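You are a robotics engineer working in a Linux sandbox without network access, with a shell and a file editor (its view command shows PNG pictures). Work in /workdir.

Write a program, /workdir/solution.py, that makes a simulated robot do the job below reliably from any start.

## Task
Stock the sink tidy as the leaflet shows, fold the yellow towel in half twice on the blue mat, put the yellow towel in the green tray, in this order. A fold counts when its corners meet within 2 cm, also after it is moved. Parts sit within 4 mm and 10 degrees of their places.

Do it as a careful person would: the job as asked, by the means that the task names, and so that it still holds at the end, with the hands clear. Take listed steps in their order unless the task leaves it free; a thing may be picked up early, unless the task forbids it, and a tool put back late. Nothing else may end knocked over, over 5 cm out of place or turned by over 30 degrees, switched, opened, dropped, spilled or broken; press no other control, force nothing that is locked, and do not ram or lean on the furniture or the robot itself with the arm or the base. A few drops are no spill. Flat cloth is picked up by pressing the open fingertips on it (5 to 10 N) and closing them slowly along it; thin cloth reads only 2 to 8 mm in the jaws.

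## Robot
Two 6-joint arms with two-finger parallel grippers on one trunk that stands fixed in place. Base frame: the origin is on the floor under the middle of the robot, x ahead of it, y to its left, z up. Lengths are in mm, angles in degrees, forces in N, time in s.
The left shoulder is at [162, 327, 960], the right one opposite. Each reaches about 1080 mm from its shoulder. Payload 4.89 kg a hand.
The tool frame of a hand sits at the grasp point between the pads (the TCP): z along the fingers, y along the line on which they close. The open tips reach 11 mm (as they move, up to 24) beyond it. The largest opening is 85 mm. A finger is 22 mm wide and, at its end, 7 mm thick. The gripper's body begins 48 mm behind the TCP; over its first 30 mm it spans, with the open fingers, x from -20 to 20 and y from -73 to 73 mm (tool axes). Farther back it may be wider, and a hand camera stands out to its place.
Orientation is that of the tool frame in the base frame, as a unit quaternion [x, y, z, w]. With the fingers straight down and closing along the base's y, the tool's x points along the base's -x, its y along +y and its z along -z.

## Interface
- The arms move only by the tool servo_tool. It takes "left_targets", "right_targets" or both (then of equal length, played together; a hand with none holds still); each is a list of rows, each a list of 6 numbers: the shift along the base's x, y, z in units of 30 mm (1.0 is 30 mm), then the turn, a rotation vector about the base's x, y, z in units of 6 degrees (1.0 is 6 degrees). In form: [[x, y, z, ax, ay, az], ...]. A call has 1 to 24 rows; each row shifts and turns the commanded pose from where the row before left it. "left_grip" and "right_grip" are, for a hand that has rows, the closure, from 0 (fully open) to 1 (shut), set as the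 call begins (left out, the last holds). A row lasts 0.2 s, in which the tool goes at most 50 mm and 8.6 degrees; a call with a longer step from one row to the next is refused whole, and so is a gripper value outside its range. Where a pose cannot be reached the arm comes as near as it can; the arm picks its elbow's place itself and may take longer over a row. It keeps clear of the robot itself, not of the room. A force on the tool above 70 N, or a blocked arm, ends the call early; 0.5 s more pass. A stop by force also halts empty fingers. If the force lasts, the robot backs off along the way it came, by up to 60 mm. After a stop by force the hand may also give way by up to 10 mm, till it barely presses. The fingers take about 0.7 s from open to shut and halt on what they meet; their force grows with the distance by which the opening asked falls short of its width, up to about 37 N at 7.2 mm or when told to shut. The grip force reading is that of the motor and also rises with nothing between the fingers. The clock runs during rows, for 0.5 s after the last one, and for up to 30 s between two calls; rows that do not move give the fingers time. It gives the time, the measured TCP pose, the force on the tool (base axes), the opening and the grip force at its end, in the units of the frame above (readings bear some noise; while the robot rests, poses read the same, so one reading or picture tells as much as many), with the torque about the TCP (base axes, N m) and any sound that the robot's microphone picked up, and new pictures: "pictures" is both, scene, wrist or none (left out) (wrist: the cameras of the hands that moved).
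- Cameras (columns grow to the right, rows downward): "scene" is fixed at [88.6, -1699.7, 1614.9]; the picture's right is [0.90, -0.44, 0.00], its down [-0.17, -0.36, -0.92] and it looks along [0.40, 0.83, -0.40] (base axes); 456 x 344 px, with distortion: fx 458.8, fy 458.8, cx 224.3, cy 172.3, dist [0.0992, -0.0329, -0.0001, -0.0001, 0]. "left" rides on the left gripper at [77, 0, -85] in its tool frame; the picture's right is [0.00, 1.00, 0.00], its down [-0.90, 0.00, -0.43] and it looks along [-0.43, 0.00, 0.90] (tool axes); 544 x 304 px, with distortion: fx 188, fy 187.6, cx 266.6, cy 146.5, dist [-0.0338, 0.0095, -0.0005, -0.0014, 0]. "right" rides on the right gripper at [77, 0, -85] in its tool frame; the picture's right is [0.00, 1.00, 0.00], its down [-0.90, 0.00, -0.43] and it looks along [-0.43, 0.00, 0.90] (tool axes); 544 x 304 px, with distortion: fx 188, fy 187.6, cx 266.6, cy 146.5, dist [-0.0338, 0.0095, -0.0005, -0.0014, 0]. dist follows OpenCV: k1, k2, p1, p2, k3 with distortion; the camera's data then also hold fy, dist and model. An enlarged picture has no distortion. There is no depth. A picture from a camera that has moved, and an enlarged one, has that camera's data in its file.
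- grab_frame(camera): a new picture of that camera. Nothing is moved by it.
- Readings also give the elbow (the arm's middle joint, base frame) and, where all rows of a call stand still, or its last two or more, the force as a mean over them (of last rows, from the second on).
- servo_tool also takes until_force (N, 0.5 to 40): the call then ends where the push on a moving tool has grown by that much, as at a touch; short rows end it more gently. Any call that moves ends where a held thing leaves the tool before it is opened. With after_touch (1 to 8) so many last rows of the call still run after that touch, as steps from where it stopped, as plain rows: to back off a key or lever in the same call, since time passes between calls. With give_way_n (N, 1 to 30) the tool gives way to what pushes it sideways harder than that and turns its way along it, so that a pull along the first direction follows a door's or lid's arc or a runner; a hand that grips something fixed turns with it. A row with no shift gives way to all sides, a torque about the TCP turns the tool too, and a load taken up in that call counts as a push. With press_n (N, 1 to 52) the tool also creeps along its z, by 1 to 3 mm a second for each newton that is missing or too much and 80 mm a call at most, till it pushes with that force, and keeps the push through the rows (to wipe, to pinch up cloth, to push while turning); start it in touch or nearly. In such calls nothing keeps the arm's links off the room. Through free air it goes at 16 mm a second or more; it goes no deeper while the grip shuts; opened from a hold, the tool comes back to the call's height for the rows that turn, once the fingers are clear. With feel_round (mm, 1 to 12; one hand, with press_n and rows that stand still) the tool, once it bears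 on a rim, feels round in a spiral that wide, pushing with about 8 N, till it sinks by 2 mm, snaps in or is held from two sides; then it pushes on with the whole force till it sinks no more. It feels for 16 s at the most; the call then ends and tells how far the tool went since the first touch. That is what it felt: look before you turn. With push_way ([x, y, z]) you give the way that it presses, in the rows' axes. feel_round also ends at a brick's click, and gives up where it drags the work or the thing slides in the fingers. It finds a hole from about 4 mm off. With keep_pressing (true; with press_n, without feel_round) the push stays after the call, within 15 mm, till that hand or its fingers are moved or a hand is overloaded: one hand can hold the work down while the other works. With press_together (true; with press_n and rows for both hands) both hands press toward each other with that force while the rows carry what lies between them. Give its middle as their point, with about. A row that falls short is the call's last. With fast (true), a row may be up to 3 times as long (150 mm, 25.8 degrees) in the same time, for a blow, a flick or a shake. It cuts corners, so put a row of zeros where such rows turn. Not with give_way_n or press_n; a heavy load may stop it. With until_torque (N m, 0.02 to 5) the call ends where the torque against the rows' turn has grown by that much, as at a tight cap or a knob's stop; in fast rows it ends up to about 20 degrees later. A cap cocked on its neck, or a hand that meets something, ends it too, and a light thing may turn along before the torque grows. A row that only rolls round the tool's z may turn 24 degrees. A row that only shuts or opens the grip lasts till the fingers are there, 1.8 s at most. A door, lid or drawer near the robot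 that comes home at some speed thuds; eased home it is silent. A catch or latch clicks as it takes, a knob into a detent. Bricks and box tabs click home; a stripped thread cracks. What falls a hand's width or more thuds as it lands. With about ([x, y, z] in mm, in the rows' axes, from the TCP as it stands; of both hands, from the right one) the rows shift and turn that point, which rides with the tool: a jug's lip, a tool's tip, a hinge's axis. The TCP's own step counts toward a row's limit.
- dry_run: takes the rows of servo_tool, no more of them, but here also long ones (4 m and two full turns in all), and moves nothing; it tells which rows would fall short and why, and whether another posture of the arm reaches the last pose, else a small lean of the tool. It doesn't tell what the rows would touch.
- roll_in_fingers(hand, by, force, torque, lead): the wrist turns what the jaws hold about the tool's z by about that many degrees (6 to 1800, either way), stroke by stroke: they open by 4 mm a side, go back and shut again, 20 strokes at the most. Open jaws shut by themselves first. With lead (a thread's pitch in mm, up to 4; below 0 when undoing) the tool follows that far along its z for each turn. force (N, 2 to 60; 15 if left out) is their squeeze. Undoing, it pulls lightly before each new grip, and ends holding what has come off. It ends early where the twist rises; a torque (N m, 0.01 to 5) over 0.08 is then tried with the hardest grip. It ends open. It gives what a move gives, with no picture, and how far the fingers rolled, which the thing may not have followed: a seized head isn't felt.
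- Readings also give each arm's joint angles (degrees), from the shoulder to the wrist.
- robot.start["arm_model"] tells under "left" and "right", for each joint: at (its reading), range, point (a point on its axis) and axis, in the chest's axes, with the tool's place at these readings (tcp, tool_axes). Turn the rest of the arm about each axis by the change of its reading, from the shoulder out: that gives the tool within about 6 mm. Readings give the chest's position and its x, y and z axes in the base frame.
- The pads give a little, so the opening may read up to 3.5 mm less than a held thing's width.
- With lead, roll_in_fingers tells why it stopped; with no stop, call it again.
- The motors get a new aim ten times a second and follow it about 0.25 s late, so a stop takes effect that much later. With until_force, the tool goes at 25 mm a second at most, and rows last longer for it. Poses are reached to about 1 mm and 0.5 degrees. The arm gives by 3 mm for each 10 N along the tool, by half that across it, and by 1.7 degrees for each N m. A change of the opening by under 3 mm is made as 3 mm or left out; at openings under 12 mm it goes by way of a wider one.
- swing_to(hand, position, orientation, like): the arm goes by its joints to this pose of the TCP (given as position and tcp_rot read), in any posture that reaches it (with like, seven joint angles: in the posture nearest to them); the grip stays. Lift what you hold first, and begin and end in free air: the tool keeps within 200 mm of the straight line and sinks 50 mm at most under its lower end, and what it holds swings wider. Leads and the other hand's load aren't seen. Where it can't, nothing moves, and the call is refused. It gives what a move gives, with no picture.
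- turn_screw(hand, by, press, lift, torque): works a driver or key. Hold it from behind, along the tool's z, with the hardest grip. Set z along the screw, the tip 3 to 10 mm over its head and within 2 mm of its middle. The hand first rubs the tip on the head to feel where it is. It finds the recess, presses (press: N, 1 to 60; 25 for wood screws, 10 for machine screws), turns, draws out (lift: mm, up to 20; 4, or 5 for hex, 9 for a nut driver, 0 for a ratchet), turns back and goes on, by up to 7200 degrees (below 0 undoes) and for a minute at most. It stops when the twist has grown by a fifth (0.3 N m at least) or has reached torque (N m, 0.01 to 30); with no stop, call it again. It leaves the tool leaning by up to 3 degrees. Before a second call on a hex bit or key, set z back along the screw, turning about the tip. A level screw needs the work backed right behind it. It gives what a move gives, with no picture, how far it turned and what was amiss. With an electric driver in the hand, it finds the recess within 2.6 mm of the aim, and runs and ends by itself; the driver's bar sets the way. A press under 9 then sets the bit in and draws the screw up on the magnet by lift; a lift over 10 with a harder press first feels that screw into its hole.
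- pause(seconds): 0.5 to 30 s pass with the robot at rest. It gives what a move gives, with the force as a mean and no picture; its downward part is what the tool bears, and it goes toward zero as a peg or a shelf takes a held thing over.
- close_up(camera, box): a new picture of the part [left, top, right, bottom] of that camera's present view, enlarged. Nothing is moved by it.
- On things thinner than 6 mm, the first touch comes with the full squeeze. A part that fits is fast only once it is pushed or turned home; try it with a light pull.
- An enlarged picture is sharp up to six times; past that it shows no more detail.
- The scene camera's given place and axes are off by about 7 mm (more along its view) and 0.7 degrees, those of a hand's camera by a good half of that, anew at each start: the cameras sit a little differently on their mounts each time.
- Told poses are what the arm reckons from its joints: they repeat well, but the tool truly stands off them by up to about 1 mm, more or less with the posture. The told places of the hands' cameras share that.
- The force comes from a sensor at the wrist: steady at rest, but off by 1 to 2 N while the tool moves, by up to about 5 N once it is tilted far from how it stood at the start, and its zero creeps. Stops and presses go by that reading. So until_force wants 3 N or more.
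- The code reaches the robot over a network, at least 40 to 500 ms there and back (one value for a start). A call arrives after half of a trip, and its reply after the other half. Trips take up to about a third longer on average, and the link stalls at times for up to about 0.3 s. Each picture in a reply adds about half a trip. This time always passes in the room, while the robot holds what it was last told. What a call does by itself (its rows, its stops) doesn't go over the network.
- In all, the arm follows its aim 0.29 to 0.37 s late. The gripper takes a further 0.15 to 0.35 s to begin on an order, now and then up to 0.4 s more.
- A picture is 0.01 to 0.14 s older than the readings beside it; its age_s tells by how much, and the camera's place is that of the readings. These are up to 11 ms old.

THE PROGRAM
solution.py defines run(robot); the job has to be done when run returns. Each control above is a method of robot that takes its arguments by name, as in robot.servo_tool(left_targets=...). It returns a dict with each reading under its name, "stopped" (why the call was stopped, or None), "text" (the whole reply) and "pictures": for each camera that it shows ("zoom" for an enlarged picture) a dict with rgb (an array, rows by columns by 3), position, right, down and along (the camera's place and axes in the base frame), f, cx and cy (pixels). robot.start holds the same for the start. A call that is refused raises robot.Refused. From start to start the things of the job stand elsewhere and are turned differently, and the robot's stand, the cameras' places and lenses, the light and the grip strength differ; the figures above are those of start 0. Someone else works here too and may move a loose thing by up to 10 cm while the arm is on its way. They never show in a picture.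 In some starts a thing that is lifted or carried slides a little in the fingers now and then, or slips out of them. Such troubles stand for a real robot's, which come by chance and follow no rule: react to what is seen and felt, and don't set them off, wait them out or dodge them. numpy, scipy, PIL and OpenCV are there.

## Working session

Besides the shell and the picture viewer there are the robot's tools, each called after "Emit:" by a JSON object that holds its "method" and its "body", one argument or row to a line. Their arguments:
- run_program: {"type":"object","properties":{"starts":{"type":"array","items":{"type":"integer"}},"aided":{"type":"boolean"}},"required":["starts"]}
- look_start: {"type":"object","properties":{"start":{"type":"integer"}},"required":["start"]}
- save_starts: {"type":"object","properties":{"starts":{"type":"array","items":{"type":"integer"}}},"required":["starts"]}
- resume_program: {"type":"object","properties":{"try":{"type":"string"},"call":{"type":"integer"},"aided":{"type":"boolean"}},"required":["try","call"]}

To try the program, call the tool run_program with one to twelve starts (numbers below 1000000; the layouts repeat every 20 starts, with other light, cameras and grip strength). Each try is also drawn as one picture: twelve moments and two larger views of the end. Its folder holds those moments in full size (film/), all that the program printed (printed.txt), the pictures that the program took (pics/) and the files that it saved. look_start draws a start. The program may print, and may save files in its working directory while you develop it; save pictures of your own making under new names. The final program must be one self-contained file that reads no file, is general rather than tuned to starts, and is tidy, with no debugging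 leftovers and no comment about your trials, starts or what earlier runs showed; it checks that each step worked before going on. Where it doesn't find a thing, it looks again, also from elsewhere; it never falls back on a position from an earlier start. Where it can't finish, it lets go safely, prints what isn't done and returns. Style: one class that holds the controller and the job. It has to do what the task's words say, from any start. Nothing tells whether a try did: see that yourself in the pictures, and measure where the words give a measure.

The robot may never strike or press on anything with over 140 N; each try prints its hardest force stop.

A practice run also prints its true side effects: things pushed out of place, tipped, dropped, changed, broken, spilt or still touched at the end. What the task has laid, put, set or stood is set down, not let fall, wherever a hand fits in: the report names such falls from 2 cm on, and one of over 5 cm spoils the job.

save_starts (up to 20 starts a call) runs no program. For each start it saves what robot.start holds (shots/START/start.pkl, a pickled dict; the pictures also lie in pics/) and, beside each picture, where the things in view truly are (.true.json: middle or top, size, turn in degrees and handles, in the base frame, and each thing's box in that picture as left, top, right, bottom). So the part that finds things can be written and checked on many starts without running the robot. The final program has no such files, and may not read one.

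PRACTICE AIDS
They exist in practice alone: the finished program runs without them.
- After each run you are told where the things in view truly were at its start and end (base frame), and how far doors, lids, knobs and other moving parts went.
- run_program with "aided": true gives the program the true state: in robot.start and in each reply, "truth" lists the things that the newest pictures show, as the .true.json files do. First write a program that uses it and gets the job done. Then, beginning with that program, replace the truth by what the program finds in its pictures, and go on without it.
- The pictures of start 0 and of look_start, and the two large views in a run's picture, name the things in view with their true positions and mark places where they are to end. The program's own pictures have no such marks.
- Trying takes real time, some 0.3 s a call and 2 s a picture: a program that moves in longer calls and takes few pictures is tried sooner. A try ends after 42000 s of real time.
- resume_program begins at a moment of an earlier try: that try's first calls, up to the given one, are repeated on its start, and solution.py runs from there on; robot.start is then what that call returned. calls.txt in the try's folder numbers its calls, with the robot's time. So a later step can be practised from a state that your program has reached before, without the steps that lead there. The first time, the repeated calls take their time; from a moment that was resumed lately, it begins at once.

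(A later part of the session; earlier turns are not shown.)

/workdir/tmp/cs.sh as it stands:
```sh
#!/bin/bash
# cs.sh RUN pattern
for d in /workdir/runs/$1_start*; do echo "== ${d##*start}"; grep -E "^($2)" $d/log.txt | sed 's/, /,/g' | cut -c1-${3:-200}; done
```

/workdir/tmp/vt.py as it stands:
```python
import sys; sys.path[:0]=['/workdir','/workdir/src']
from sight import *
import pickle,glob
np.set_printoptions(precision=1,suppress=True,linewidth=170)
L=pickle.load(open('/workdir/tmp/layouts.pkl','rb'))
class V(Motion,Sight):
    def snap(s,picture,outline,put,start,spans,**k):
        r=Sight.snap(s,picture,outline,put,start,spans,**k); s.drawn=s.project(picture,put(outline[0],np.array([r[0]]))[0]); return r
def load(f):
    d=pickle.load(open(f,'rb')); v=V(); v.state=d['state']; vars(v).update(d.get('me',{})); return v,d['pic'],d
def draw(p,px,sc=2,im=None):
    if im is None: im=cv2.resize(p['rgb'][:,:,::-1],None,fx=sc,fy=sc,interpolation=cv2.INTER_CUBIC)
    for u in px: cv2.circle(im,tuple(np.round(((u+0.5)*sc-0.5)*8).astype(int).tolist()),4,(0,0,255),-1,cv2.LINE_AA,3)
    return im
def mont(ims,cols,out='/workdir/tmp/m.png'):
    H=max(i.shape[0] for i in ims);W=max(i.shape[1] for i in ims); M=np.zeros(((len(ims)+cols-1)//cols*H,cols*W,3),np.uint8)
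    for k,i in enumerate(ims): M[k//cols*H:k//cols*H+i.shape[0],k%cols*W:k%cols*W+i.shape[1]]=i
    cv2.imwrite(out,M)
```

Emit:
{"method": "run_program", "body": {
  "starts": [220,221,222,223,224,225,227,231,234,235,237,238],
  "aided": true
}}

```text
start 220: the program ran to its end; ended at 25 s after 22 calls; force stops 0; side effects: none; picture: runs/045_start220/film.png
truly, at the start (base frame, mm): white sink tidy middle [868.0, 111.0, 762.0], turned -85.0 degrees; small dish soap bottle middle [986.0, 213.0, 808.0], turned -85.0 degrees; wooden palm brush middle [908.0, 207.0, 775.0], turned 95.0 degrees; black sink stopper middle [835.0, 200.0, 760.0], turned 95.0 degrees; blue scouring block middle [773.0, 195.0, 765.0], turned -85.0 degrees; pink soap bar middle [718.0, 190.0, 764.0], turned -85.0 degrees; yellow towel middle [837.0, -177.0, 760.0], its own corners [[784.0, -105.0, 743.0], [948.0, -94.0, 742.0], [913.0, -183.0, 767.0], [742.0, -261.0, 741.0]], 25% lying open; linen tray top [835.0, -457.0, 744.0], turned -68.0 degrees; green tray middle [835.0, -457.0, 754.0], turned -68.0 degrees; small brown tray middle [862.0, 160.0, 746.0], turned -85.0 degrees
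truly, at the end (base frame, mm): white sink tidy middle [868.0, 111.0, 762.0], turned -85.0 degrees; small dish soap bottle middle [986.0, 213.0, 808.0], turned -85.0 degrees; wooden palm brush middle [908.0, 207.0, 775.0], turned 95.0 degrees; black sink stopper middle [835.0, 200.0, 760.0], turned 95.0 degrees; blue scouring block middle [773.0, 195.0, 765.0], turned -85.0 degrees; pink soap bar middle [718.0, 190.0, 764.0], turned -85.0 degrees; yellow towel middle [837.0, -177.0, 760.0], its own corners [[784.0, -105.0, 743.0], [948.0, -94.0, 742.0], [913.0, -183.0, 768.0], [742.0, -261.0, 741.0]], 25% lying open; linen tray top [835.0, -457.0, 744.0], turned -68.0 degrees; small brown tray middle [862.0, 160.0, 746.0], turned -85.0 degrees; green tray middle [835.0, -457.0, 754.0], turned -68.0 degrees; brown pizza box left lid wing middle [958.0, 99.0, 471.0], turned to 0.0 degrees (shut 90.0, open 0.0); sink tidy leaflet middle [1151.0, 70.0, 873.0], turned -89.0 degrees; brown pizza box lid middle [1070.0, 96.0, 471.0], turned to 0.0 degrees (shut 90.0, open 0.0)
truly, parts that move: brown pizza box left lid wing turns from 90 (shut) to 0 (open) degrees: 0 at the start, 0 to 0 on the way, 0 at the end; brown pizza box lid turns from 90 (shut) to 0 (open) degrees: 0 at the start, 0 to 0 on the way, 0 at the end
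FAIL Trouble('a move ended early: stopped in row 1 (left hand): the held thing left the tool; t

start 221: the program ran to its end; ended at 148 s after 81 calls; force stops 0; side effects: kit towel is still touched; picture: runs/045_start221/film.png
truly, at the start (base frame, mm): white sink tidy middle [856.0, 110.0, 762.0], turned -91.0 degrees; small dish soap bottle middle [985.0, 199.0, 808.0], turned -91.0 degrees; wooden palm brush middle [907.0, 201.0, 775.0], turned 89.0 degrees; black sink stopper middle [833.0, 202.0, 760.0], turned 89.0 degrees; blue scouring block middle [771.0, 203.0, 765.0], turned -91.0 degrees; pink soap bar middle [716.0, 204.0, 764.0], turned -91.0 degrees; yellow towel middle [837.0, -178.0, 760.0], its own corners [[784.0, -105.0, 743.0], [948.0, -95.0, 742.0], [913.0, -183.0, 767.0], [741.0, -262.0, 741.0]], 25% lying open; linen tray top [805.0, -458.0, 744.0], turned -75.0 degrees; small brown tray middle [856.0, 160.0, 746.0], turned -91.0 degrees; green tray middle [805.0, -458.0, 754.0], turned -75.0 degrees
truly, at the end (base frame, mm): white sink tidy middle [856.0, 110.0, 762.0], turned -91.0 degrees; small dish soap bottle middle [985.0, 199.0, 808.0], turned -91.0 degrees; wooden palm brush middle [907.0, 201.0, 775.0], turned 89.0 degrees; black sink stopper middle [833.0, 202.0, 760.0], turned 89.0 degrees; blue scouring block middle [771.0, 203.0, 765.0], turned -91.0 degrees; pink soap bar middle [716.0, 204.0, 764.0], turned -91.0 degrees; yellow towel middle [742.0, -107.0, 818.0], its own corners [[756.0, 19.0, 922.0], [730.0, -232.0, 921.0], [686.0, -261.0, 741.0], [680.0, 27.0, 741.0]], 30% lying open; blue mat top [860.0, -165.0, 740.0], turned -90.0 degrees; linen tray top [805.0, -458.0, 744.0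], turned -75.0 degrees; small brown tray middle [856.0, 160.0, 746.0], turned -91.0 degrees; green tray middle [805.0, -458.0, 754.0], turned -75.0 degrees; sink tidy leaflet middle [1144.0, 77.0, 873.0], turned -91.0 degrees
truly, parts that move: brown pizza box left lid wing turns from 90 (shut) to 0 (open) degrees: 0 at the start, 0 to 0 on the way, 0 at the end; brown pizza box lid turns from 90 (shut) to 0 (open) degrees: 0 at the start, 0 to 0 on the way, 0 at the end; brown pizza box right lid wing turns from 90 (shut) to 0 (open) degrees: 0 at the start, 0 to 0 on the way, 0 at the end; brown pizza box lid flap turns from 90 (shut) to 0 (open) degrees: 0 at the start, 0 to 0 on the way, 0 at the end
FAIL Trouble("the towel's lower half did not lie flat")

start 222: the program ran to its end; ended at 190 s after 89 calls; force stops 0; side effects: kit towel is still touched; picture: runs/045_start222/film.png
truly, at the start (base frame, mm): white sink tidy middle [844.0, 131.0, 762.0], turned -101.0 degrees; small dish soap bottle middle [987.0, 197.0, 808.0], turned -101.0 degrees; wooden palm brush middle [910.0, 212.0, 775.0], turned 79.0 degrees; black sink stopper middle [837.0, 226.0, 760.0], turned 79.0 degrees; blue scouring block middle [776.0, 237.0, 765.0], turned -101.0 degrees; pink soap bar middle [722.0, 248.0, 764.0], turned -101.0 degrees; yellow towel middle [837.0, -178.0, 760.0], its own corners [[784.0, -105.0, 743.0], [948.0, -95.0, 742.0], [913.0, -183.0, 767.0], [741.0, -262.0, 741.0]], 25% lying open; linen tray top [798.0, -419.0, 744.0], turned -96.0 degrees; green tray middle [798.0, -419.0, 754.0], turned -96.0 degrees; small brown tray middle [853.0, 180.0, 746.0], turned -101.0 degrees
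truly, at the end (base frame, mm): white sink tidy middle [844.0, 131.0, 762.0], turned -101.0 degrees; small dish soap bottle middle [987.0, 197.0, 808.0], turned -101.0 degrees; wooden palm brush middle [910.0, 212.0, 775.0], turned 79.0 degrees; black sink stopper middle [837.0, 226.0, 760.0], turned 79.0 degrees; blue scouring block middle [776.0, 237.0, 765.0], turned -101.0 degrees; pink soap bar middle [722.0, 248.0, 764.0], turned -101.0 degrees; yellow towel middle [767.0, -83.0, 834.0], its own corners [[740.0, 40.0, 904.0], [726.0, -238.0, 939.0], [705.0, -161.0, 741.0], [784.0, 10.0, 741.0]], 27% lying open; blue mat top [860.0, -165.0, 740.0], turned -90.0 degrees; linen tray top [798.0, -419.0, 744.0], turned -96.0 degrees; green tray middle [798.0, -419.0, 754.0], turned -96.0 degrees; small brown tray middle [853.0, 180.0, 746.0], turned -101.0 degrees
truly, parts that move: brown pizza box left lid wing turns from 90 (shut) to 0 (open) degrees: 0 at the start, 0 to 0 on the way, 0 at the end; brown pizza box lid turns from 90 (shut) to 0 (open) degrees: 0 at the start, 0 to 0 on the way, 0 at the end; brown pizza box right lid wing turns from 90 (shut) to 0 (open) degrees: 0 at the start, 0 to 0 on the way, 0 at the end; brown pizza box lid flap turns from 90 (shut) to 0 (open) degrees: 0 at the start, 0 to 0 on the way, 0 at the end
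FAIL Trouble("the towel's lower half did not lie flat")

start 223: the program ran to its end; ended at 154 s after 84 calls; force stops 0; side effects: kit towel is still touched; picture: runs/045_start223/film.png
truly, at the start (base frame, mm): white sink tidy middle [442.0, -69.0, 762.0], turned 0.0 degrees; small dish soap bottle middle [350.0, 58.0, 808.0], turned 0.0 degrees; wooden palm brush middle [350.0, -20.0, 775.0], turned 180.0 degrees; black sink stopper middle [350.0, -94.0, 760.0], turned 180.0 degrees; blue scouring block middle [350.0, -156.0, 765.0], turned 0.0 degrees; pink soap bar middle [350.0, -211.0, 764.0], turned 0.0 degrees; yellow towel middle [728.0, -13.0, 760.0], its own corners [[655.0, -66.0, 743.0], [645.0, 98.0, 742.0], [733.0, 63.0, 767.0], [812.0, -109.0, 741.0]], 25% lying open; blue mat top [715.0, 10.0, 740.0], turned 0.0 degrees; linen tray top [1021.0, 18.0, 744.0], turned 26.0 degrees; sink tidy leaflet middle [452.0, 335.0, 873.0], turned 8.0 degrees; small brown tray middle [392.0, -70.0, 746.0], turned 0.0 degrees
truly, at the end (base frame, mm): white sink tidy middle [442.0, -69.0, 762.0], turned 0.0 degrees; wooden palm brush middle [350.0, -20.0, 775.0], turned 180.0 degrees; black sink stopper middle [350.0, -94.0, 760.0], turned 180.0 degrees; blue scouring block middle [350.0, -156.0, 765.0], turned 0.0 degrees; pink soap bar middle [350.0, -211.0, 764.0], turned 0.0 degrees; yellow towel middle [649.0, -95.0, 816.0], its own corners [[558.0, -87.0, 940.0], [800.0, -116.0, 940.0], [745.0, -180.0, 741.0], [615.0, -158.0, 753.0]], 27% lying open; blue mat top [715.0, 10.0, 740.0], turned 0.0 degrees; linen tray top [1021.0, 18.0, 744.0], turned 26.0 degrees; small brown tray middle [392.0, -70.0, 746.0],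 turned 0.0 degrees; green tray middle [1021.0, 18.0, 754.0], turned 26.0 degrees
FAIL Trouble("the towel's lower half did not lie flat")

start 224: the program ran to its end; ended at 103 s after 60 calls; force stops 0; side effects: kit towel is still touched; picture: runs/045_start224/film.png
truly, at the start (base frame, mm): white sink tidy middle [815.0, 54.0, 762.0], turned -89.0 degrees; small dish soap bottle middle [940.0, 148.0, 808.0], turned -89.0 degrees; wooden palm brush middle [862.0, 147.0, 775.0], turned 91.0 degrees; black sink stopper middle [788.0, 146.0, 760.0], turned 91.0 degrees; blue scouring block middle [726.0, 145.0, 765.0], turned -89.0 degrees; pink soap bar middle [671.0, 144.0, 764.0], turned -89.0 degrees; yellow towel middle [837.0, -228.0, 760.0], its own corners [[784.0, -155.0, 743.0], [948.0, -145.0, 742.0], [913.0, -233.0, 767.0], [741.0, -312.0, 741.0]], 25% lying open; linen tray top [854.0, -522.0, 744.0], turned -90.0 degrees; small brown tray middle [813.0, 104.0, 746.0], turned -89.0 degrees
truly, at the end (base frame, mm): white sink tidy middle [815.0, 54.0, 762.0], turned -89.0 degrees; small dish soap bottle middle [940.0, 148.0, 808.0], turned -89.0 degrees; wooden palm brush middle [862.0, 147.0, 775.0], turned 91.0 degrees; black sink stopper middle [788.0, 146.0, 760.0], turned 91.0 degrees; blue scouring block middle [726.0, 145.0, 765.0], turned -89.0 degrees; pink soap bar middle [671.0, 144.0, 764.0], turned -89.0 degrees; yellow towel middle [750.0, -155.0, 753.0], its own corners [[868.0, -38.0, 742.0], [848.0, -311.0, 754.0], [690.0, -248.0, 741.0], [673.0, -18.0, 763.0]], 38% lying open; blue mat top [860.0, -215.0, 740.0], turned -90.0 degrees; linen tray top [854.0, -522.0, 744.0], turned -90.0 degrees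; small brown tray middle [813.0, 104.0, 746.0], turned -89.0 degrees; green tray middle [854.0, -522.0, 754.0], turned -90.0 degrees; sink tidy leaflet middle [1184.0, 43.0, 873.0], turned -91.0 degrees; pizza box leaflet middle [1219.0, -420.0, 873.0], turned -90.0 degrees
FAIL Trouble('a move ended early: stopped in row 6 (left hand): the held thing left the tool; t

start 225: the program ran to its end; ended at 152 s after 85 calls; force stops 0; side effects: kit towel is still touched; picture: runs/045_start225/film.png
truly, at the start (base frame, mm): white sink tidy middle [838.0, 20.0, 762.0], turned -87.0 degrees; small dish soap bottle middle [960.0, 118.0, 808.0], turned -87.0 degrees; wooden palm brush middle [882.0, 114.0, 775.0], turned 93.0 degrees; black sink stopper middle [808.0, 110.0, 760.0], turned 93.0 degrees; blue scouring block middle [747.0, 107.0, 765.0], turned -87.0 degrees; pink soap bar middle [692.0, 104.0, 764.0], turned -87.0 degrees; yellow towel middle [837.0, -277.0, 760.0], its own corners [[784.0, -205.0, 743.0], [948.0, -194.0, 742.0], [913.0, -283.0, 767.0], [742.0, -361.0, 741.0]], 25% lying open; linen tray top [819.0, -536.0, 744.0], turned -114.0 degrees; green tray middle [819.0, -536.0, 754.0], turned -114.0 degrees; small brown tray middle [835.0, 70.0, 746.0], turned -87.0 degrees
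truly, at the end (base frame, mm): white sink tidy middle [838.0, 20.0, 762.0], turned -87.0 degrees; small dish soap bottle middle [960.0, 118.0, 808.0], turned -87.0 degrees; wooden palm brush middle [882.0, 114.0, 775.0], turned 93.0 degrees; black sink stopper middle [808.0, 110.0, 760.0], turned 93.0 degrees; blue scouring block middle [747.0, 107.0, 765.0], turned -87.0 degrees; pink soap bar middle [692.0, 104.0, 764.0], turned -87.0 degrees; yellow towel middle [741.0, -221.0, 821.0], its own corners [[718.0, -62.0, 948.0], [737.0, -344.0, 938.0], [709.0, -376.0, 741.0], [702.0, -82.0, 741.0]], 27% lying open; blue mat top [860.0, -265.0, 740.0], turned -90.0 degrees; linen tray top [819.0, -536.0, 744.0], turned -114.0 degrees; small brown tray middle [835.0, 70.0, 746.0], turned -87.0 degrees; green tray middle [819.0, -536.0, 754.0], turned -114.0 degrees
truly, parts that move: brown pizza box left lid wing turns from 90 (shut) to 0 (open) degrees: 0 at the start, 0 to 0 on the way, 0 at the end; brown pizza box lid turns from 90 (shut) to 0 (open) degrees: 0 at the start, 0 to 0 on the way, 0 at the end; brown pizza box right lid wing turns from 90 (shut) to 0 (open) degrees: 0 at the start, 0 to 0 on the way, 0 at the end; brown pizza box lid flap turns from 90 (shut) to 0 (open) degrees: 0 at the start, 0 to 0 on the way, 0 at the end
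FAIL Trouble("the towel's lower half did not lie flat")

start 227: the program ran to its end; ended at 139 s after 83 calls; force stops 0; side effects: kit towel is still touched; picture: runs/045_start227/film.png
truly, at the start (base frame, mm): white sink tidy middle [795.0, 109.0, 762.0], turned -93.0 degrees; small dish soap bottle middle [927.0, 195.0, 808.0], turned -93.0 degrees; wooden palm brush middle [849.0, 199.0, 775.0], turned 87.0 degrees; black sink stopper middle [775.0, 203.0, 760.0], turned 87.0 degrees; blue scouring block middle [713.0, 206.0, 765.0], turned -93.0 degrees; pink soap bar middle [658.0, 209.0, 764.0], turned -93.0 degrees; yellow towel middle [837.0, -177.0, 760.0], its own corners [[784.0, -105.0, 743.0], [948.0, -94.0, 742.0], [913.0, -183.0, 767.0], [742.0, -261.0, 741.0]], 25% lying open; linen tray top [922.0, -434.0, 744.0], turned -69.0 degrees; green tray middle [922.0, -434.0, 754.0], turned -69.0 degrees; small brown tray middle [797.0, 159.0, 746.0], turned -93.0 degrees
truly, at the end (base frame, mm): white sink tidy middle [795.0, 109.0, 762.0], turned -93.0 degrees; small dish soap bottle middle [927.0, 195.0, 808.0], turned -93.0 degrees; wooden palm brush middle [849.0, 199.0, 775.0], turned 87.0 degrees; black sink stopper middle [775.0, 203.0, 760.0], turned 87.0 degrees; blue scouring block middle [713.0, 206.0, 765.0], turned -93.0 degrees; pink soap bar middle [658.0, 209.0, 764.0], turned -93.0 degrees; yellow towel middle [739.0, -103.0, 821.0], its own corners [[716.0, 37.0, 931.0], [726.0, -244.0, 943.0], [691.0, -244.0, 741.0], [707.0, 50.0, 741.0]], 26% lying open; blue mat top [860.0, -165.0, 740.0], turned -90.0 degrees; linen tray top [922.0, -434.0, 744.0], turned -69.0 degrees; small brown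 tray middle [797.0, 159.0, 746.0], turned -93.0 degrees; green tray middle [922.0, -434.0, 754.0], turned -69.0 degrees
truly, parts that move: brown pizza box left lid wing turns from 90 (shut) to 0 (open) degrees: 0 at the start, 0 to 0 on the way, 0 at the end; brown pizza box lid turns from 90 (shut) to 0 (open) degrees: 0 at the start, 0 to 0 on the way, 0 at the end; brown pizza box right lid wing turns from 90 (shut) to 0 (open) degrees: 0 at the start, 0 to 0 on the way, 0 at the end; brown pizza box lid flap turns from 90 (shut) to 0 (open) degrees: 0 at the start, 0 to 0 on the way, 0 at the end
FAIL Trouble("the towel's lower half did not lie flat")

start 231: the program ran to its end; ended at 145 s after 87 calls; force stops 0; side effects: kit towel is still touched; picture: runs/045_start231/film.png
truly, at the start (base frame, mm): white sink tidy middle [829.0, 105.0, 762.0], turned -84.0 degrees; small dish soap bottle middle [946.0, 209.0, 808.0], turned -84.0 degrees; wooden palm brush middle [869.0, 201.0, 775.0], turned 96.0 degrees; black sink stopper middle [795.0, 194.0, 760.0], turned 96.0 degrees; blue scouring block middle [733.0, 188.0, 765.0], turned -84.0 degrees; pink soap bar middle [678.0, 182.0, 764.0], turned -84.0 degrees; yellow towel middle [837.0, -178.0, 760.0], its own corners [[784.0, -105.0, 743.0], [948.0, -95.0, 742.0], [913.0, -183.0, 767.0], [741.0, -262.0, 741.0]], 25% lying open; linen tray top [792.0, -416.0, 744.0], turned -105.0 degrees; green tray middle [792.0, -416.0, 754.0], turned -105.0 degrees
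truly, at the end (base frame, mm): white sink tidy middle [829.0, 105.0, 762.0], turned -84.0 degrees; small dish soap bottle middle [946.0, 209.0, 808.0], turned -84.0 degrees; wooden palm brush middle [869.0, 201.0, 775.0], turned 96.0 degrees; black sink stopper middle [795.0, 194.0, 760.0], turned 96.0 degrees; blue scouring block middle [733.0, 188.0, 765.0], turned -84.0 degrees; pink soap bar middle [678.0, 182.0, 764.0], turned -84.0 degrees; yellow towel middle [748.0, -92.0, 827.0], its own corners [[738.0, 30.0, 882.0], [727.0, -252.0, 946.0], [660.0, -187.0, 741.0], [737.0, -2.0, 741.0]], 25% lying open; blue mat top [860.0, -165.0, 740.0], turned -90.0 degrees; linen tray top [792.0, -416.0, 744.0], turned -105.0 degrees; small brown tray middle [823.0, 154.0, 746.0], turned -84.0 degrees; green tray middle [792.0, -416.0, 754.0], turned -105.0 degrees
FAIL Trouble("the towel's lower half did not lie flat")

start 234: the program ran to its end; ended at 137 s after 85 calls; force stops 0; side effects: kit towel is still touched; picture: runs/045_start234/film.png
truly, at the start (base frame, mm): white sink tidy middle [871.0, 230.0, 762.0], turned -77.0 degrees; small dish soap bottle middle [974.0, 349.0, 808.0], turned -77.0 degrees; wooden palm brush middle [898.0, 331.0, 775.0], turned 103.0 degrees; black sink stopper middle [826.0, 314.0, 760.0], turned 103.0 degrees; blue scouring block middle [765.0, 299.0, 765.0], turned -77.0 degrees; pink soap bar middle [712.0, 287.0, 764.0], turned -77.0 degrees; yellow towel middle [837.0, -78.0, 760.0], its own corners [[784.0, -5.0, 743.0], [948.0, 5.0, 742.0], [913.0, -83.0, 767.0], [741.0, -162.0, 741.0]], 25% lying open; linen tray top [859.0, -405.0, 744.0], turned -85.0 degrees; small brown tray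 middle [859.0, 278.0, 746.0], turned -77.0 degrees; green tray middle [859.0, -405.0, 754.0], turned -85.0 degrees
truly, at the end (base frame, mm): white sink tidy middle [871.0, 230.0, 762.0], turned -77.0 degrees; small dish soap bottle middle [974.0, 349.0, 808.0], turned -77.0 degrees; wooden palm brush middle [898.0, 331.0, 775.0], turned 103.0 degrees; black sink stopper middle [826.0, 314.0, 760.0], turned 103.0 degrees; blue scouring block middle [765.0, 299.0, 765.0], turned -77.0 degrees; pink soap bar middle [712.0, 287.0, 764.0], turned -77.0 degrees; yellow towel middle [747.0, -59.0, 814.0], its own corners [[743.0, 44.0, 931.0], [746.0, -217.0, 944.0], [678.0, -184.0, 741.0], [712.0, 75.0, 741.0]], 31% lying open; blue mat top [860.0, -65.0, 740.0], turned -90.0 degrees; linen tray top [859.0, -405.0, 744.0], turned -85.0 degrees; green tray middle [859.0, -405.0, 754.0], turned -85.0 degrees; small brown tray middle [859.0, 278.0, 746.0], turned -77.0 degrees
truly, parts that move: brown pizza box left lid wing turns from 90 (shut) to 0 (open) degrees: 0 at the start, 0 to 0 on the way, 0 at the end; brown pizza box lid turns from 90 (shut) to 0 (open) degrees: 0 at the start, 0 to 0 on the way, 0 at the end; brown pizza box right lid wing turns from 90 (shut) to 0 (open) degrees: 0 at the start, 0 to 0 on the way, 0 at the end; brown pizza box lid flap turns from 90 (shut) to 0 (open) degrees: 0 at the start, 0 to 0 on the way, 0 at the end
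FAIL Trouble("the towel's lower half did not lie flat")

start 235: the program ran to its end; ended at 227 s after 137 calls; force stops 0; side effects: none; picture: runs/045_start235/film.png
truly, at the start (base frame, mm): white sink tidy middle [804.0, 208.0, 762.0], turned -97.0 degrees; small dish soap bottle middle [941.0, 284.0, 808.0], turned -97.0 degrees; wooden palm brush middle [864.0, 294.0, 775.0], turned 83.0 degrees; black sink stopper middle [790.0, 303.0, 760.0], turned 83.0 degrees; blue scouring block middle [729.0, 310.0, 765.0], turned -97.0 degrees; pink soap bar middle [674.0, 317.0, 764.0], turned -97.0 degrees; yellow towel middle [837.0, -77.0, 760.0], its own corners [[784.0, -5.0, 743.0], [948.0, 5.0, 742.0], [917.0, -87.0, 762.0], [742.0, -161.0, 741.0]], 25% lying open; linen tray top [882.0, -304.0, 744.0], turned -114.0 degrees; small brown tray middle [809.0, 258.0, 746.0], turned -97.0 degrees; green tray middle [882.0, -304.0, 754.0], turned -114.0 degrees
truly, at the end (base frame, mm): white sink tidy middle [802.0, 190.0, 762.0], turned -91.0 degrees; small dish soap bottle middle [931.0, 280.0, 808.0], turned -91.0 degrees; wooden palm brush middle [853.0, 281.0, 775.0], turned 89.0 degrees; black sink stopper middle [779.0, 282.0, 760.0], turned 89.0 degrees; blue scouring block middle [717.0, 283.0, 765.0], turned -91.0 degrees; pink soap bar middle [662.0, 284.0, 764.0], turned -91.0 degrees; yellow towel middle [895.0, -287.0, 755.0], its own corners [[767.0, -344.0, 753.0], [764.0, -333.0, 749.0], [894.0, -122.0, 747.0], [827.0, -312.0, 757.0]], 35% lying open; blue mat top [860.0, -65.0, 740.0], turned -90.0 degrees; linen tray top [882.0, -304.0, 744.0], turned -114.0 degrees; green tray middle [882.0, -304.0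, 754.0], turned -114.0 degrees; pizza box leaflet middle [1219.0, -270.0, 873.0], turned -90.0 degrees
truly, parts that move: brown pizza box left lid wing turns from 90 (shut) to 0 (open) degrees: 0 at the start, 0 to 0 on the way, 0 at the end; brown pizza box lid turns from 90 (shut) to 0 (open) degrees: 0 at the start, 0 to 0 on the way, 0 at the end; brown pizza box right lid wing turns from 90 (shut) to 0 (open) degrees: 0 at the start, 0 to 0 on the way, 0 at the end; brown pizza box lid flap turns from 90 (shut) to 0 (open) degrees: 0 at the start, 0 to 0 on the way, 0 at the end
done {'margin': 22, 'hem': 28, 'left': -999}

start 237: the program ran to its end; ended at 146 s after 89 calls; force stops 0; side effects: kit towel is still touched; picture: runs/045_start237/film.png
truly, at the start (base frame, mm): white sink tidy middle [820.0, 161.0, 762.0], turned -84.0 degrees; small dish soap bottle middle [937.0, 265.0, 808.0], turned -84.0 degrees; wooden palm brush middle [860.0, 258.0, 775.0], turned 96.0 degrees; black sink stopper middle [786.0, 251.0, 760.0], turned 96.0 degrees; blue scouring block middle [724.0, 244.0, 765.0], turned -84.0 degrees; pink soap bar middle [669.0, 239.0, 764.0], turned -84.0 degrees; yellow towel middle [837.0, -128.0, 760.0], its own corners [[784.0, -55.0, 743.0], [948.0, -45.0, 742.0], [913.0, -133.0, 767.0], [741.0, -212.0, 741.0]], 25% lying open; linen tray top [872.0, -385.0, 744.0], turned -85.0 degrees; green tray middle [872.0, -385.0, 754.0], turned -85.0 degrees; small brown tray middle [814.0, 211.0, 746.0], turned -84.0 degrees
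truly, at the end (base frame, mm): white sink tidy middle [820.0, 161.0, 762.0], turned -84.0 degrees; small dish soap bottle middle [937.0, 265.0, 808.0], turned -84.0 degrees; wooden palm brush middle [860.0, 258.0, 775.0], turned 96.0 degrees; black sink stopper middle [786.0, 251.0, 760.0], turned 96.0 degrees; blue scouring block middle [724.0, 244.0, 765.0], turned -84.0 degrees; pink soap bar middle [669.0, 239.0, 764.0], turned -84.0 degrees; yellow towel middle [735.0, -75.0, 815.0], its own corners [[727.0, 56.0, 950.0], [743.0, -216.0, 937.0], [675.0, -224.0, 741.0], [697.0, 54.0, 741.0]], 31% lying open; blue mat top [860.0, -115.0, 740.0], turned -90.0 degrees; linen tray top [872.0, -385.0, 744.0], turned -85.0 degrees; small brown tray middle [814.0, 211.0, 746.0], turned -84.0 degrees; green tray middle [872.0, -385.0, 754.0], turned -85.0 degrees; sink tidy leaflet middle [1148.0, 135.0, 873.0], turned -92.0 degrees
truly, parts that move: brown pizza box left lid wing turns from 90 (shut) to 0 (open) degrees: 0 at the start, 0 to 0 on the way, 0 at the end; brown pizza box lid turns from 90 (shut) to 0 (open) degrees: 0 at the start, 0 to 0 on the way, 0 at the end; brown pizza box right lid wing turns from 90 (shut) to 0 (open) degrees: 0 at the start, 0 to 0 on the way, 0 at the end; brown pizza box lid flap turns from 90 (shut) to 0 (open) degrees: 0 at the start, 0 to 0 on the way, 0 at the end
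FAIL Trouble("the towel's lower half did not lie flat")

start 238: the program ran to its end; ended at 139 s after 84 calls; force stops 0; side effects: kit towel is still touched; picture: runs/045_start238/film.png
truly, at the start (base frame, mm): white sink tidy middle [431.0, -6.0, 762.0], turned 3.0 degrees; small dish soap bottle middle [332.0, 116.0, 808.0], turned 3.0 degrees; wooden palm brush middle [336.0, 38.0, 775.0], turned -177.0 degrees; black sink stopper middle [340.0, -36.0, 760.0], turned -177.0 degrees; blue scouring block middle [343.0, -97.0, 765.0], turned 3.0 degrees; pink soap bar middle [346.0, -152.0, 764.0], turned 3.0 degrees; yellow towel middle [728.0, -13.0, 760.0], its own corners [[655.0, -66.0, 743.0], [645.0, 98.0, 742.0], [733.0, 63.0, 767.0], [812.0, -109.0, 741.0]], 25% lying open; blue mat top [715.0, 10.0, 740.0], turned 0.0 degrees; linen tray top [1025.0, 1.0, 744.0], turned -13.0 degrees; sink tidy leaflet middle [453.0, 357.0, 873.0], turned -3.0 degrees; pizza box leaflet middle [920.0, 368.0, 873.0], turned 0.0 degrees
truly, at the end (base frame, mm): white sink tidy middle [431.0, -6.0, 762.0], turned 3.0 degrees; black sink stopper middle [340.0, -36.0, 760.0], turned -177.0 degrees; blue scouring block middle [343.0, -97.0, 765.0], turned 3.0 degrees; pink soap bar middle [346.0, -152.0, 764.0], turned 3.0 degrees; yellow towel middle [650.0, -108.0, 815.0], its own corners [[530.0, -120.0, 943.0], [795.0, -109.0, 944.0], [782.0, -190.0, 741.0], [509.0, -138.0, 741.0]], 33% lying open; blue mat top [715.0, 10.0, 740.0], turned 0.0 degrees; linen tray top [1025.0, 1.0, 744.0], turned -13.0 degrees; small brown tray middle [381.0, -9.0, 746.0], turned 3.0 degrees; green tray middle [1025.0, 1.0, 754.0], turned -13.0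 degrees
FAIL Trouble("the towel's lower half did not lie flat")
```

```bash
cd /workdir; tmp/cs.sh 045 'VAR|PINCH|TAUT|END|SHEET|HELD|PEEK fold' 190 | sed 's/END fold_once/E/; s/END take_edge/Et/' | head -230 | cut -c1-170 | grep -v '^HELD\|^PEEK' 
```

```text
== 220
VAR {'margin': 35,'hem': 40,'left': -999}
SHEET spread_out [[160,16,2],[324,27,1],[289,-62,26],[118,-140,0]] 0.25 d12,d03 99 162 spread 265 t 13.2 call 14
== 221
VAR {'margin': 45,'hem': 28,'left': -999}
SHEET spread_out [[164,4,2],[328,14,1],[293,-74,26],[121,-153,0]] 0.25 d12,d03 98 163 spread 266 t 14.2 call 14
PINCH 40 {'l': ([173,1,0],[1,0,-2],11.7)} t 29.2 call 23
PINCH 38 {'r': ([320,-9,2],[176,8,-5],2.3)} t 49.2 call 34
TAUT 280 [-1.1,1.6] [(0,[12,0,-13]),(1,[6,-1,-3])]
SHEET find_edges [[244,147,0],[243,-143,0],[68,-73,0],[73,139,12]] 0.52 d12,d03 188 172 spread 329 t 78.2 call 45
Et l ([259,139],20) [(0,[-15,8,0])]
Et r ([237,-141],2) [(1,[6,-2,0])]
PINCH 42 {'l': ([222,87,3],[86,-6,-12],2.7),'r': ([208,-93,0],[86,-5,1],12.1)} t 104.4 call 58
E l ([78,93],31) [(3,[14,57,0])]
E r ([65,-139],2) [(2,[0,-1,0])]
E l ([60,109],25) [(3,[1,28,0])]
E r ([73,-150],7) [(2,[3,-5,0])]
E l ([61,109],22) [(3,[0,26,0])]
E r ([65,-147],3) [(2,[1,-3,0])]
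== 222
VAR {'margin': 22,'hem': 40,'left': -999}
SHEET spread_out [[164,-1,2],[328,9,1],[293,-79,26],[121,-158,0]] 0.25 d12,d03 98 163 spread 266 t 18.4 call 14
PINCH 40 {'l': ([173,-2,-2],[-8,0,-1],2.4)} t 42.5 call 25
PINCH 38 {'r': ([316,-13,2],[174,8,-6],2.4)} t 70.6 call 38
TAUT 280 [-1.5,1.4] [(0,[9,0,-9]),(1,[9,-1,1])]
SHEET find_edges [[239,148,0],[250,-142,1],[49,-46,0],[74,151,0]] 0.52 d12,d03 223 165 spread 342 t 102.7 call 49
Et l ([237,127],29) [(0,[2,21,0])]
Et r ([254,-136],10) [(1,[-4,-6,1])]
PINCH 42 {'l': ([205,103,1],[-87,-3,0],8.4),'r': ([219,-116,0],[-86,-5,0],3.6)} t 137.6 call 66
E l False []
E r False []
E l False []
E r False []
E l False []
E r False []
== 223
VAR {'margin': 45,'hem': 40,'left': -999}
SHEET spread_out [[162,9,2],[326,19,1],[291,-69,26],[119,-148,0]] 0.25 d12,d03 98 163 spread 266 t 14.9 call 14
PINCH 40 {'r': ([171,10,-1],[83,2,0],2.3)} t 34.3 call 24
PINCH 38 {'l': ([309,-7,2],[69,8,6],2.3)} t 54.2 call 35
TAUT 282 [1.5,-0.8] [(1,[-7,0,2]),(0,[10,0,-6])]
SHEET find_edges [[243,145,0],[256,-144,0],[61,-81,0],[71,170,5]] 0.51 d12,d03 205 174 spread 364 t 80.7 call 46
Et l ([252,135],11) [(0,[-9,10,0])]
Et r ([259,-144],5) [(1,[-3,0,0])]
PINCH 42 {'l': ([219,88,4],[1,1,-3],2.3),'r': ([224,-91,2],[1,-12,-4],2.3)} t 108.8 call 61
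E l ([59,108],36) [(3,[0,-47,18])]
E r False [(2,[-3,58,0])]
E l ([70,111],37) [(3,[-2,-48,16])]
E r False []
E l ([75,112],34) []
E r False []
== 224
VAR {'margin': 45,'hem': 40,'left': -999}
SHEET spread_out [[163,16,2],[327,25,1],[292,-63,26],[119,-141,0]] 0.25 d12,d03 98 163 spread 266 t 14.9 call 14
PINCH 40 {'l': ([176,15,1],[-8,8,-3],2.4)} t 31.2 call 23
PINCH 38 {'r': ([309,1,1],[168,3,-6],2.4)} t 54.1 call 36
TAUT 267 [-1.1,1.9] [(0,[16,1,-4]),(1,[16,-1,3])]
SHEET find_edges [[243,144,0],[246,-144,0],[68,-76,0],[53,154,22]] 0.42 d12,d03 190 191 spread 356 t 82.7 call 47
Et l ([239,127],22) [(0,[4,16,0])]
Et r ([241,-143],10) [(1,[5,-2,0])]
== 225
VAR {'margin': 35,'hem': 28,'left': -999}
SHEET spread_out [[163,4,2],[327,14,1],[292,-75,26],[121,-152,0]] 0.25 d12,d03 99 162 spread 265 t 14.4 call 14
PINCH 40 {'l': ([181,4,2],[9,20,2],2.5)} t 32.1 call 23
PINCH 38 {'r': ([308,-12,0],[166,-1,-5],2.5)} t 54.5 call 36
TAUT 269 [-2.4,1.6] [(0,[18,0,-7]),(1,[13,0,0])]
SHEET find_edges [[252,147,1],[246,-143,0],[59,-88,0],[73,132,13]] 0.41 d12,d03 195 180 spread 325 t 83.6 call 47
Et l ([247,133],23) [(0,[5,14,1])]
Et r ([240,-143],9) [(1,[6,0,0])]
PINCH 42 {'l': ([213,88,5],[90,-6,-28],2.8),'r': ([208,-106,0],[-91,-6,0],4.0)} t 108.3 call 62
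E l False [(3,[59,-10,0])]
E r ([90,-120],22) [(2,[-3,-39,0])]
E l ([81,86],24) [(3,[0,42,0])]
E r ([88,-120],24) [(2,[0,-47,0])]
E l ([82,86],22) [(3,[1,41,0])]
E r ([87,-124],24) [(2,[0,-43,0])]
== 227
VAR {'margin': 22,'hem': 40,'left': -999}
SHEET spread_out [[164,-1,2],[328,10,1],[293,-79,26],[122,-157,0]] 0.25 d12,d03 99 162 spread 265 t 12.9 call 14
PINCH 40 {'l': ([172,-3,-1],[-5,0,-2],2.0)} t 30.1 call 24
PINCH 38 {'r': ([316,-12,1],[174,8,-6],2.4)} t 49.7 call 35
TAUT 280 [-1.6,2.1] [(0,[13,0,-13]),(1,[8,1,-1])]
SHEET find_edges [[250,149,0],[249,-143,0],[76,-54,0],[-5,162,17]] 0.55 d12,d03 195 256 spread 397 t 77.7 call 46
Et l ([268,146],11) [(0,[-18,3,0])]
Et r ([251,-137],9) [(1,[-2,-6,0])]
PINCH 42 {'l': ([235,120,1],[86,-5,-8],11.6),'r': ([219,-113,-1],[-93,-5,0],4.1)} t 99.5 call 60
E l ([76,126],18) [(3,[3,30,0])]
E r ([67,-138],2) [(2,[-1,0,0])]
E l ([81,124],18) [(3,[3,30,0])]
E r ([72,-140],3) [(2,[-2,-1,0])]
E l ([84,123],15) [(3,[3,31,0])]
E r ([75,-140],3) [(2,[-3,0,0])]
== 231
VAR {'margin': 35,'hem': 40,'left': -999}
SHEET spread_out [[165,13,2],[330,21,1],[294,-66,26],[121,-144,0]] 0.25 d12,d03 98 163 spread 266 t 14.4 call 14
PINCH 40 {'l': ([175,13,0],[-5,0,-1],2.3)} t 31.2 call 24
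PINCH 38 {'r': ([316,-2,2],[173,7,-6],2.3)} t 52.4 call 36
TAUT 282 [-2.4,1.4] [(0,[6,0,-8]),(1,[10,-1,3])]
SHEET find_edges [[238,141,0],[259,-147,0],[67,-62,0],[61,159,2]] 0.53 d12,d03 210 178 spread 364 t 79.9 call 47
Et l ([260,123],32) [(0,[-22,18,0])]
Et r ([258,-141],9) [(1,[1,-6,0])]
PINCH 42 {'l': ([226,81,3],[-90,-3,-8],3.5),'r': ([224,-106,0],[-90,-5,0],2.3)} t 105.2 call 64
E l False []
E r False []
E l False []
E r False []
E l False []
E r False []
== 234
VAR {'margin': 45,'hem': 28,'left': -999}
SHEET spread_out [[160,74,2],[324,84,1],[289,-4,26],[117,-83,0]] 0.25 d12,d03 98 163 spread 266 t 13.0 call 14
PINCH 40 {'l': ([168,74,-1],[-2,0,-1],2.4)} t 27.8 call 24
PINCH 38 {'r': ([319,61,3],[175,16,-6],3.3)} t 47.2 call 36
TAUT 288 [-2.2,2.2] [(0,[6,0,-8]),(1,[6,0,0])]
SHEET find_edges [[238,146,0],[255,-140,0],[70,-54,0],[93,175,0]] 0.53 d12,d03 204 148 spread 354 t 75.2 call 47
Et l ([254,142],9) [(0,[-16,4,0])]
Et r ([258,-135],6) [(1,[-3,-5,0])]
PINCH 42 {'l': ([221,94,1],[-89,-5,-4],8.7),'r': ([224,-90,0],[-89,-5,0],2.4)} t 97.8 call 62
E l ([50,149],16) [(3,[20,-15,0])]
E r ([61,-108],4) [(2,[12,1,0])]
E l ([74,173],17) [(3,[20,-17,0])]
E r ([63,-110],2) [(2,[-4,1,0])]
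E l ([72,172],16) [(3,[17,-18,0])]
E r ([59,-107],3) [(2,[-4,2,0])]
== 235
VAR {'margin': 22,'hem': 28,'left': -999}
SHEET spread_out [[160,-19,2],[324,-9,1],[293,-101,21],[118,-175,0]] 0.25 d12,d03 99 162 spread 265 t 14.3 call 14
PINCH 40 {'l': ([168,-19,-1],[-3,0,-1],2.5)} t 29.5 call 24
PINCH 38 {'r': ([317,-31,3],[175,16,-6],2.0)} t 51.5 call 37
TAUT 285 [-2.0,3.3] [(0,[8,0,-2]),(1,[7,0,-3])]
SHEET find_edges [[238,139,10],[257,-144,0],[41,-41,0],[80,151,8]] 0.54 d12,d03 239 158 spread 344 t 79.5 call 48
Et l ([259,138],4) [(0,[-21,1,10])]
Et r ([258,-139],4) [(1,[-1,-5,0])]
PINCH 42 {'l': ([225,116,0],[-90,-5,0],2.5),'r': ([224,-118,0],[-90,-5,0],2.5)} t 101.1 call 62
E l ([32,160],19) [(3,[21,-16,0])]
E r ([33,-129],1) [(2,[-2,-1,0])]
E l ([39,162],14) [(3,[19,-8,0])]
E r ([39,-127],1) [(2,[-2,-1,0])]
SHEET find_edges [[33,159,28],[34,-126,14],[38,-131,0],[46,150,0]] 0.49 d12,d03 15 32 spread 291 t 138.8 call 82
Et l ([25,166],20) [(0,[8,-7,28]),(3,[21,-16,0])]
Et r ([230,165],28) []
PINCH 50 {'l': ([57,124,16],[-1,44,-2],2.5),'r': ([213,122,9],[1,20,-11],2.8)} t 169.6 call 101
SHEET fold_twice [[43,64,63],[30,-130,14],[35,-136,0],[79,64,51]] 0.37 d12,d03 16 38 spread 211 t 171.6 call 103
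END fold_twice l ([34,-134],2) [(1,[-5,5,13]),(2,[0,-1,0])]
END fold_twice r ([246,-145],9) []
SHEET put_in_tray [[51,-147,9],[29,-139,10],[36,-145,0],[87,-95,14]] 0.27 d12,d03 14 63 spread 73 t 192.0 call 115
SHEET put_in_tray [[51,-147,9],[29,-139,10],[36,-145,0],[87,-95,14]] 0.27 d12,d03 14 63 spread 73 t 194.1 call 117
PINCH 58 {'r': ([73,-113,3],[-57,10,6],2.8)} t 209.7 call 127
SHEET put_in_tray [[143,-358,12],[140,-347,8],[270,-136,6],[203,-326,16]] 0.35 d12,d03 248 68 spread 256 t 227.2 call 137
== 237
VAR {'margin': 22,'hem': 28,'left': -999}
SHEET spread_out [[160,24,2],[324,34,1],[289,-54,26],[117,-133,0]] 0.25 d12,d03 98 163 spread 266 t 13.5 call 14
PINCH 40 {'l': ([168,23,-1],[-2,0,-2],2.6)} t 30.8 call 25
PINCH 38 {'r': ([317,13,2],[174,11,-7],2.6)} t 51.2 call 37
TAUT 291 [-1.4,1.6] [(0,[6,0,-3]),(1,[3,0,1])]
SHEET find_edges [[239,149,0],[240,-138,0],[75,-48,0],[87,135,0]] 0.42 d12,d03 188 153 spread 313 t 79.2 call 48
Et l ([252,137],25) [(0,[-13,12,0])]
Et r ([240,-135],9) [(1,[0,-3,0])]
PINCH 42 {'l': ([218,116,0],[88,-6,0],4.5),'r': ([208,-102,2],[-92,-3,12],11.5)} t 105.8 call 66
E l ([75,132],12) [(3,[24,12,0])]
E r ([55,-124],13) [(2,[-3,-5,0])]
E l ([55,144],15) [(3,[21,-10,0])]
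E r ([52,-124],18) [(2,[-1,-19,0])]
E l ([56,133],26) [(3,[20,0,0])]
E r ([53,-125],18) [(2,[0,-19,0])]
== 238
```

```bash
cd /workdir/tmp; python3 wm.py 045 all 'find_edges:0' 6 190 1.25 150 0; cp m.png m1.png; cd ..; python3 - <<'E'
import cv2,glob,numpy as np
T=[]
for d in sorted(glob.glob('runs/045_start*')):
    for pat in ('*_taut.png','*_fold_once_hang.png'):
        g=sorted(glob.glob(d+'/'+pat))
        if g:
            im=cv2.imread(g[0]); x=(150,330) if int(d[-3:])%20 not in(3,6,18) else (130,310)
            T.append((d[-3:]+pat[2:6],im))
print(len(T),T[0][1].shape)
cv2.imwrite('tmp/m2.png',np.hstack([T[0][1],T[4][1]]))
E
```

```text
21 (344, 456, 3)
```

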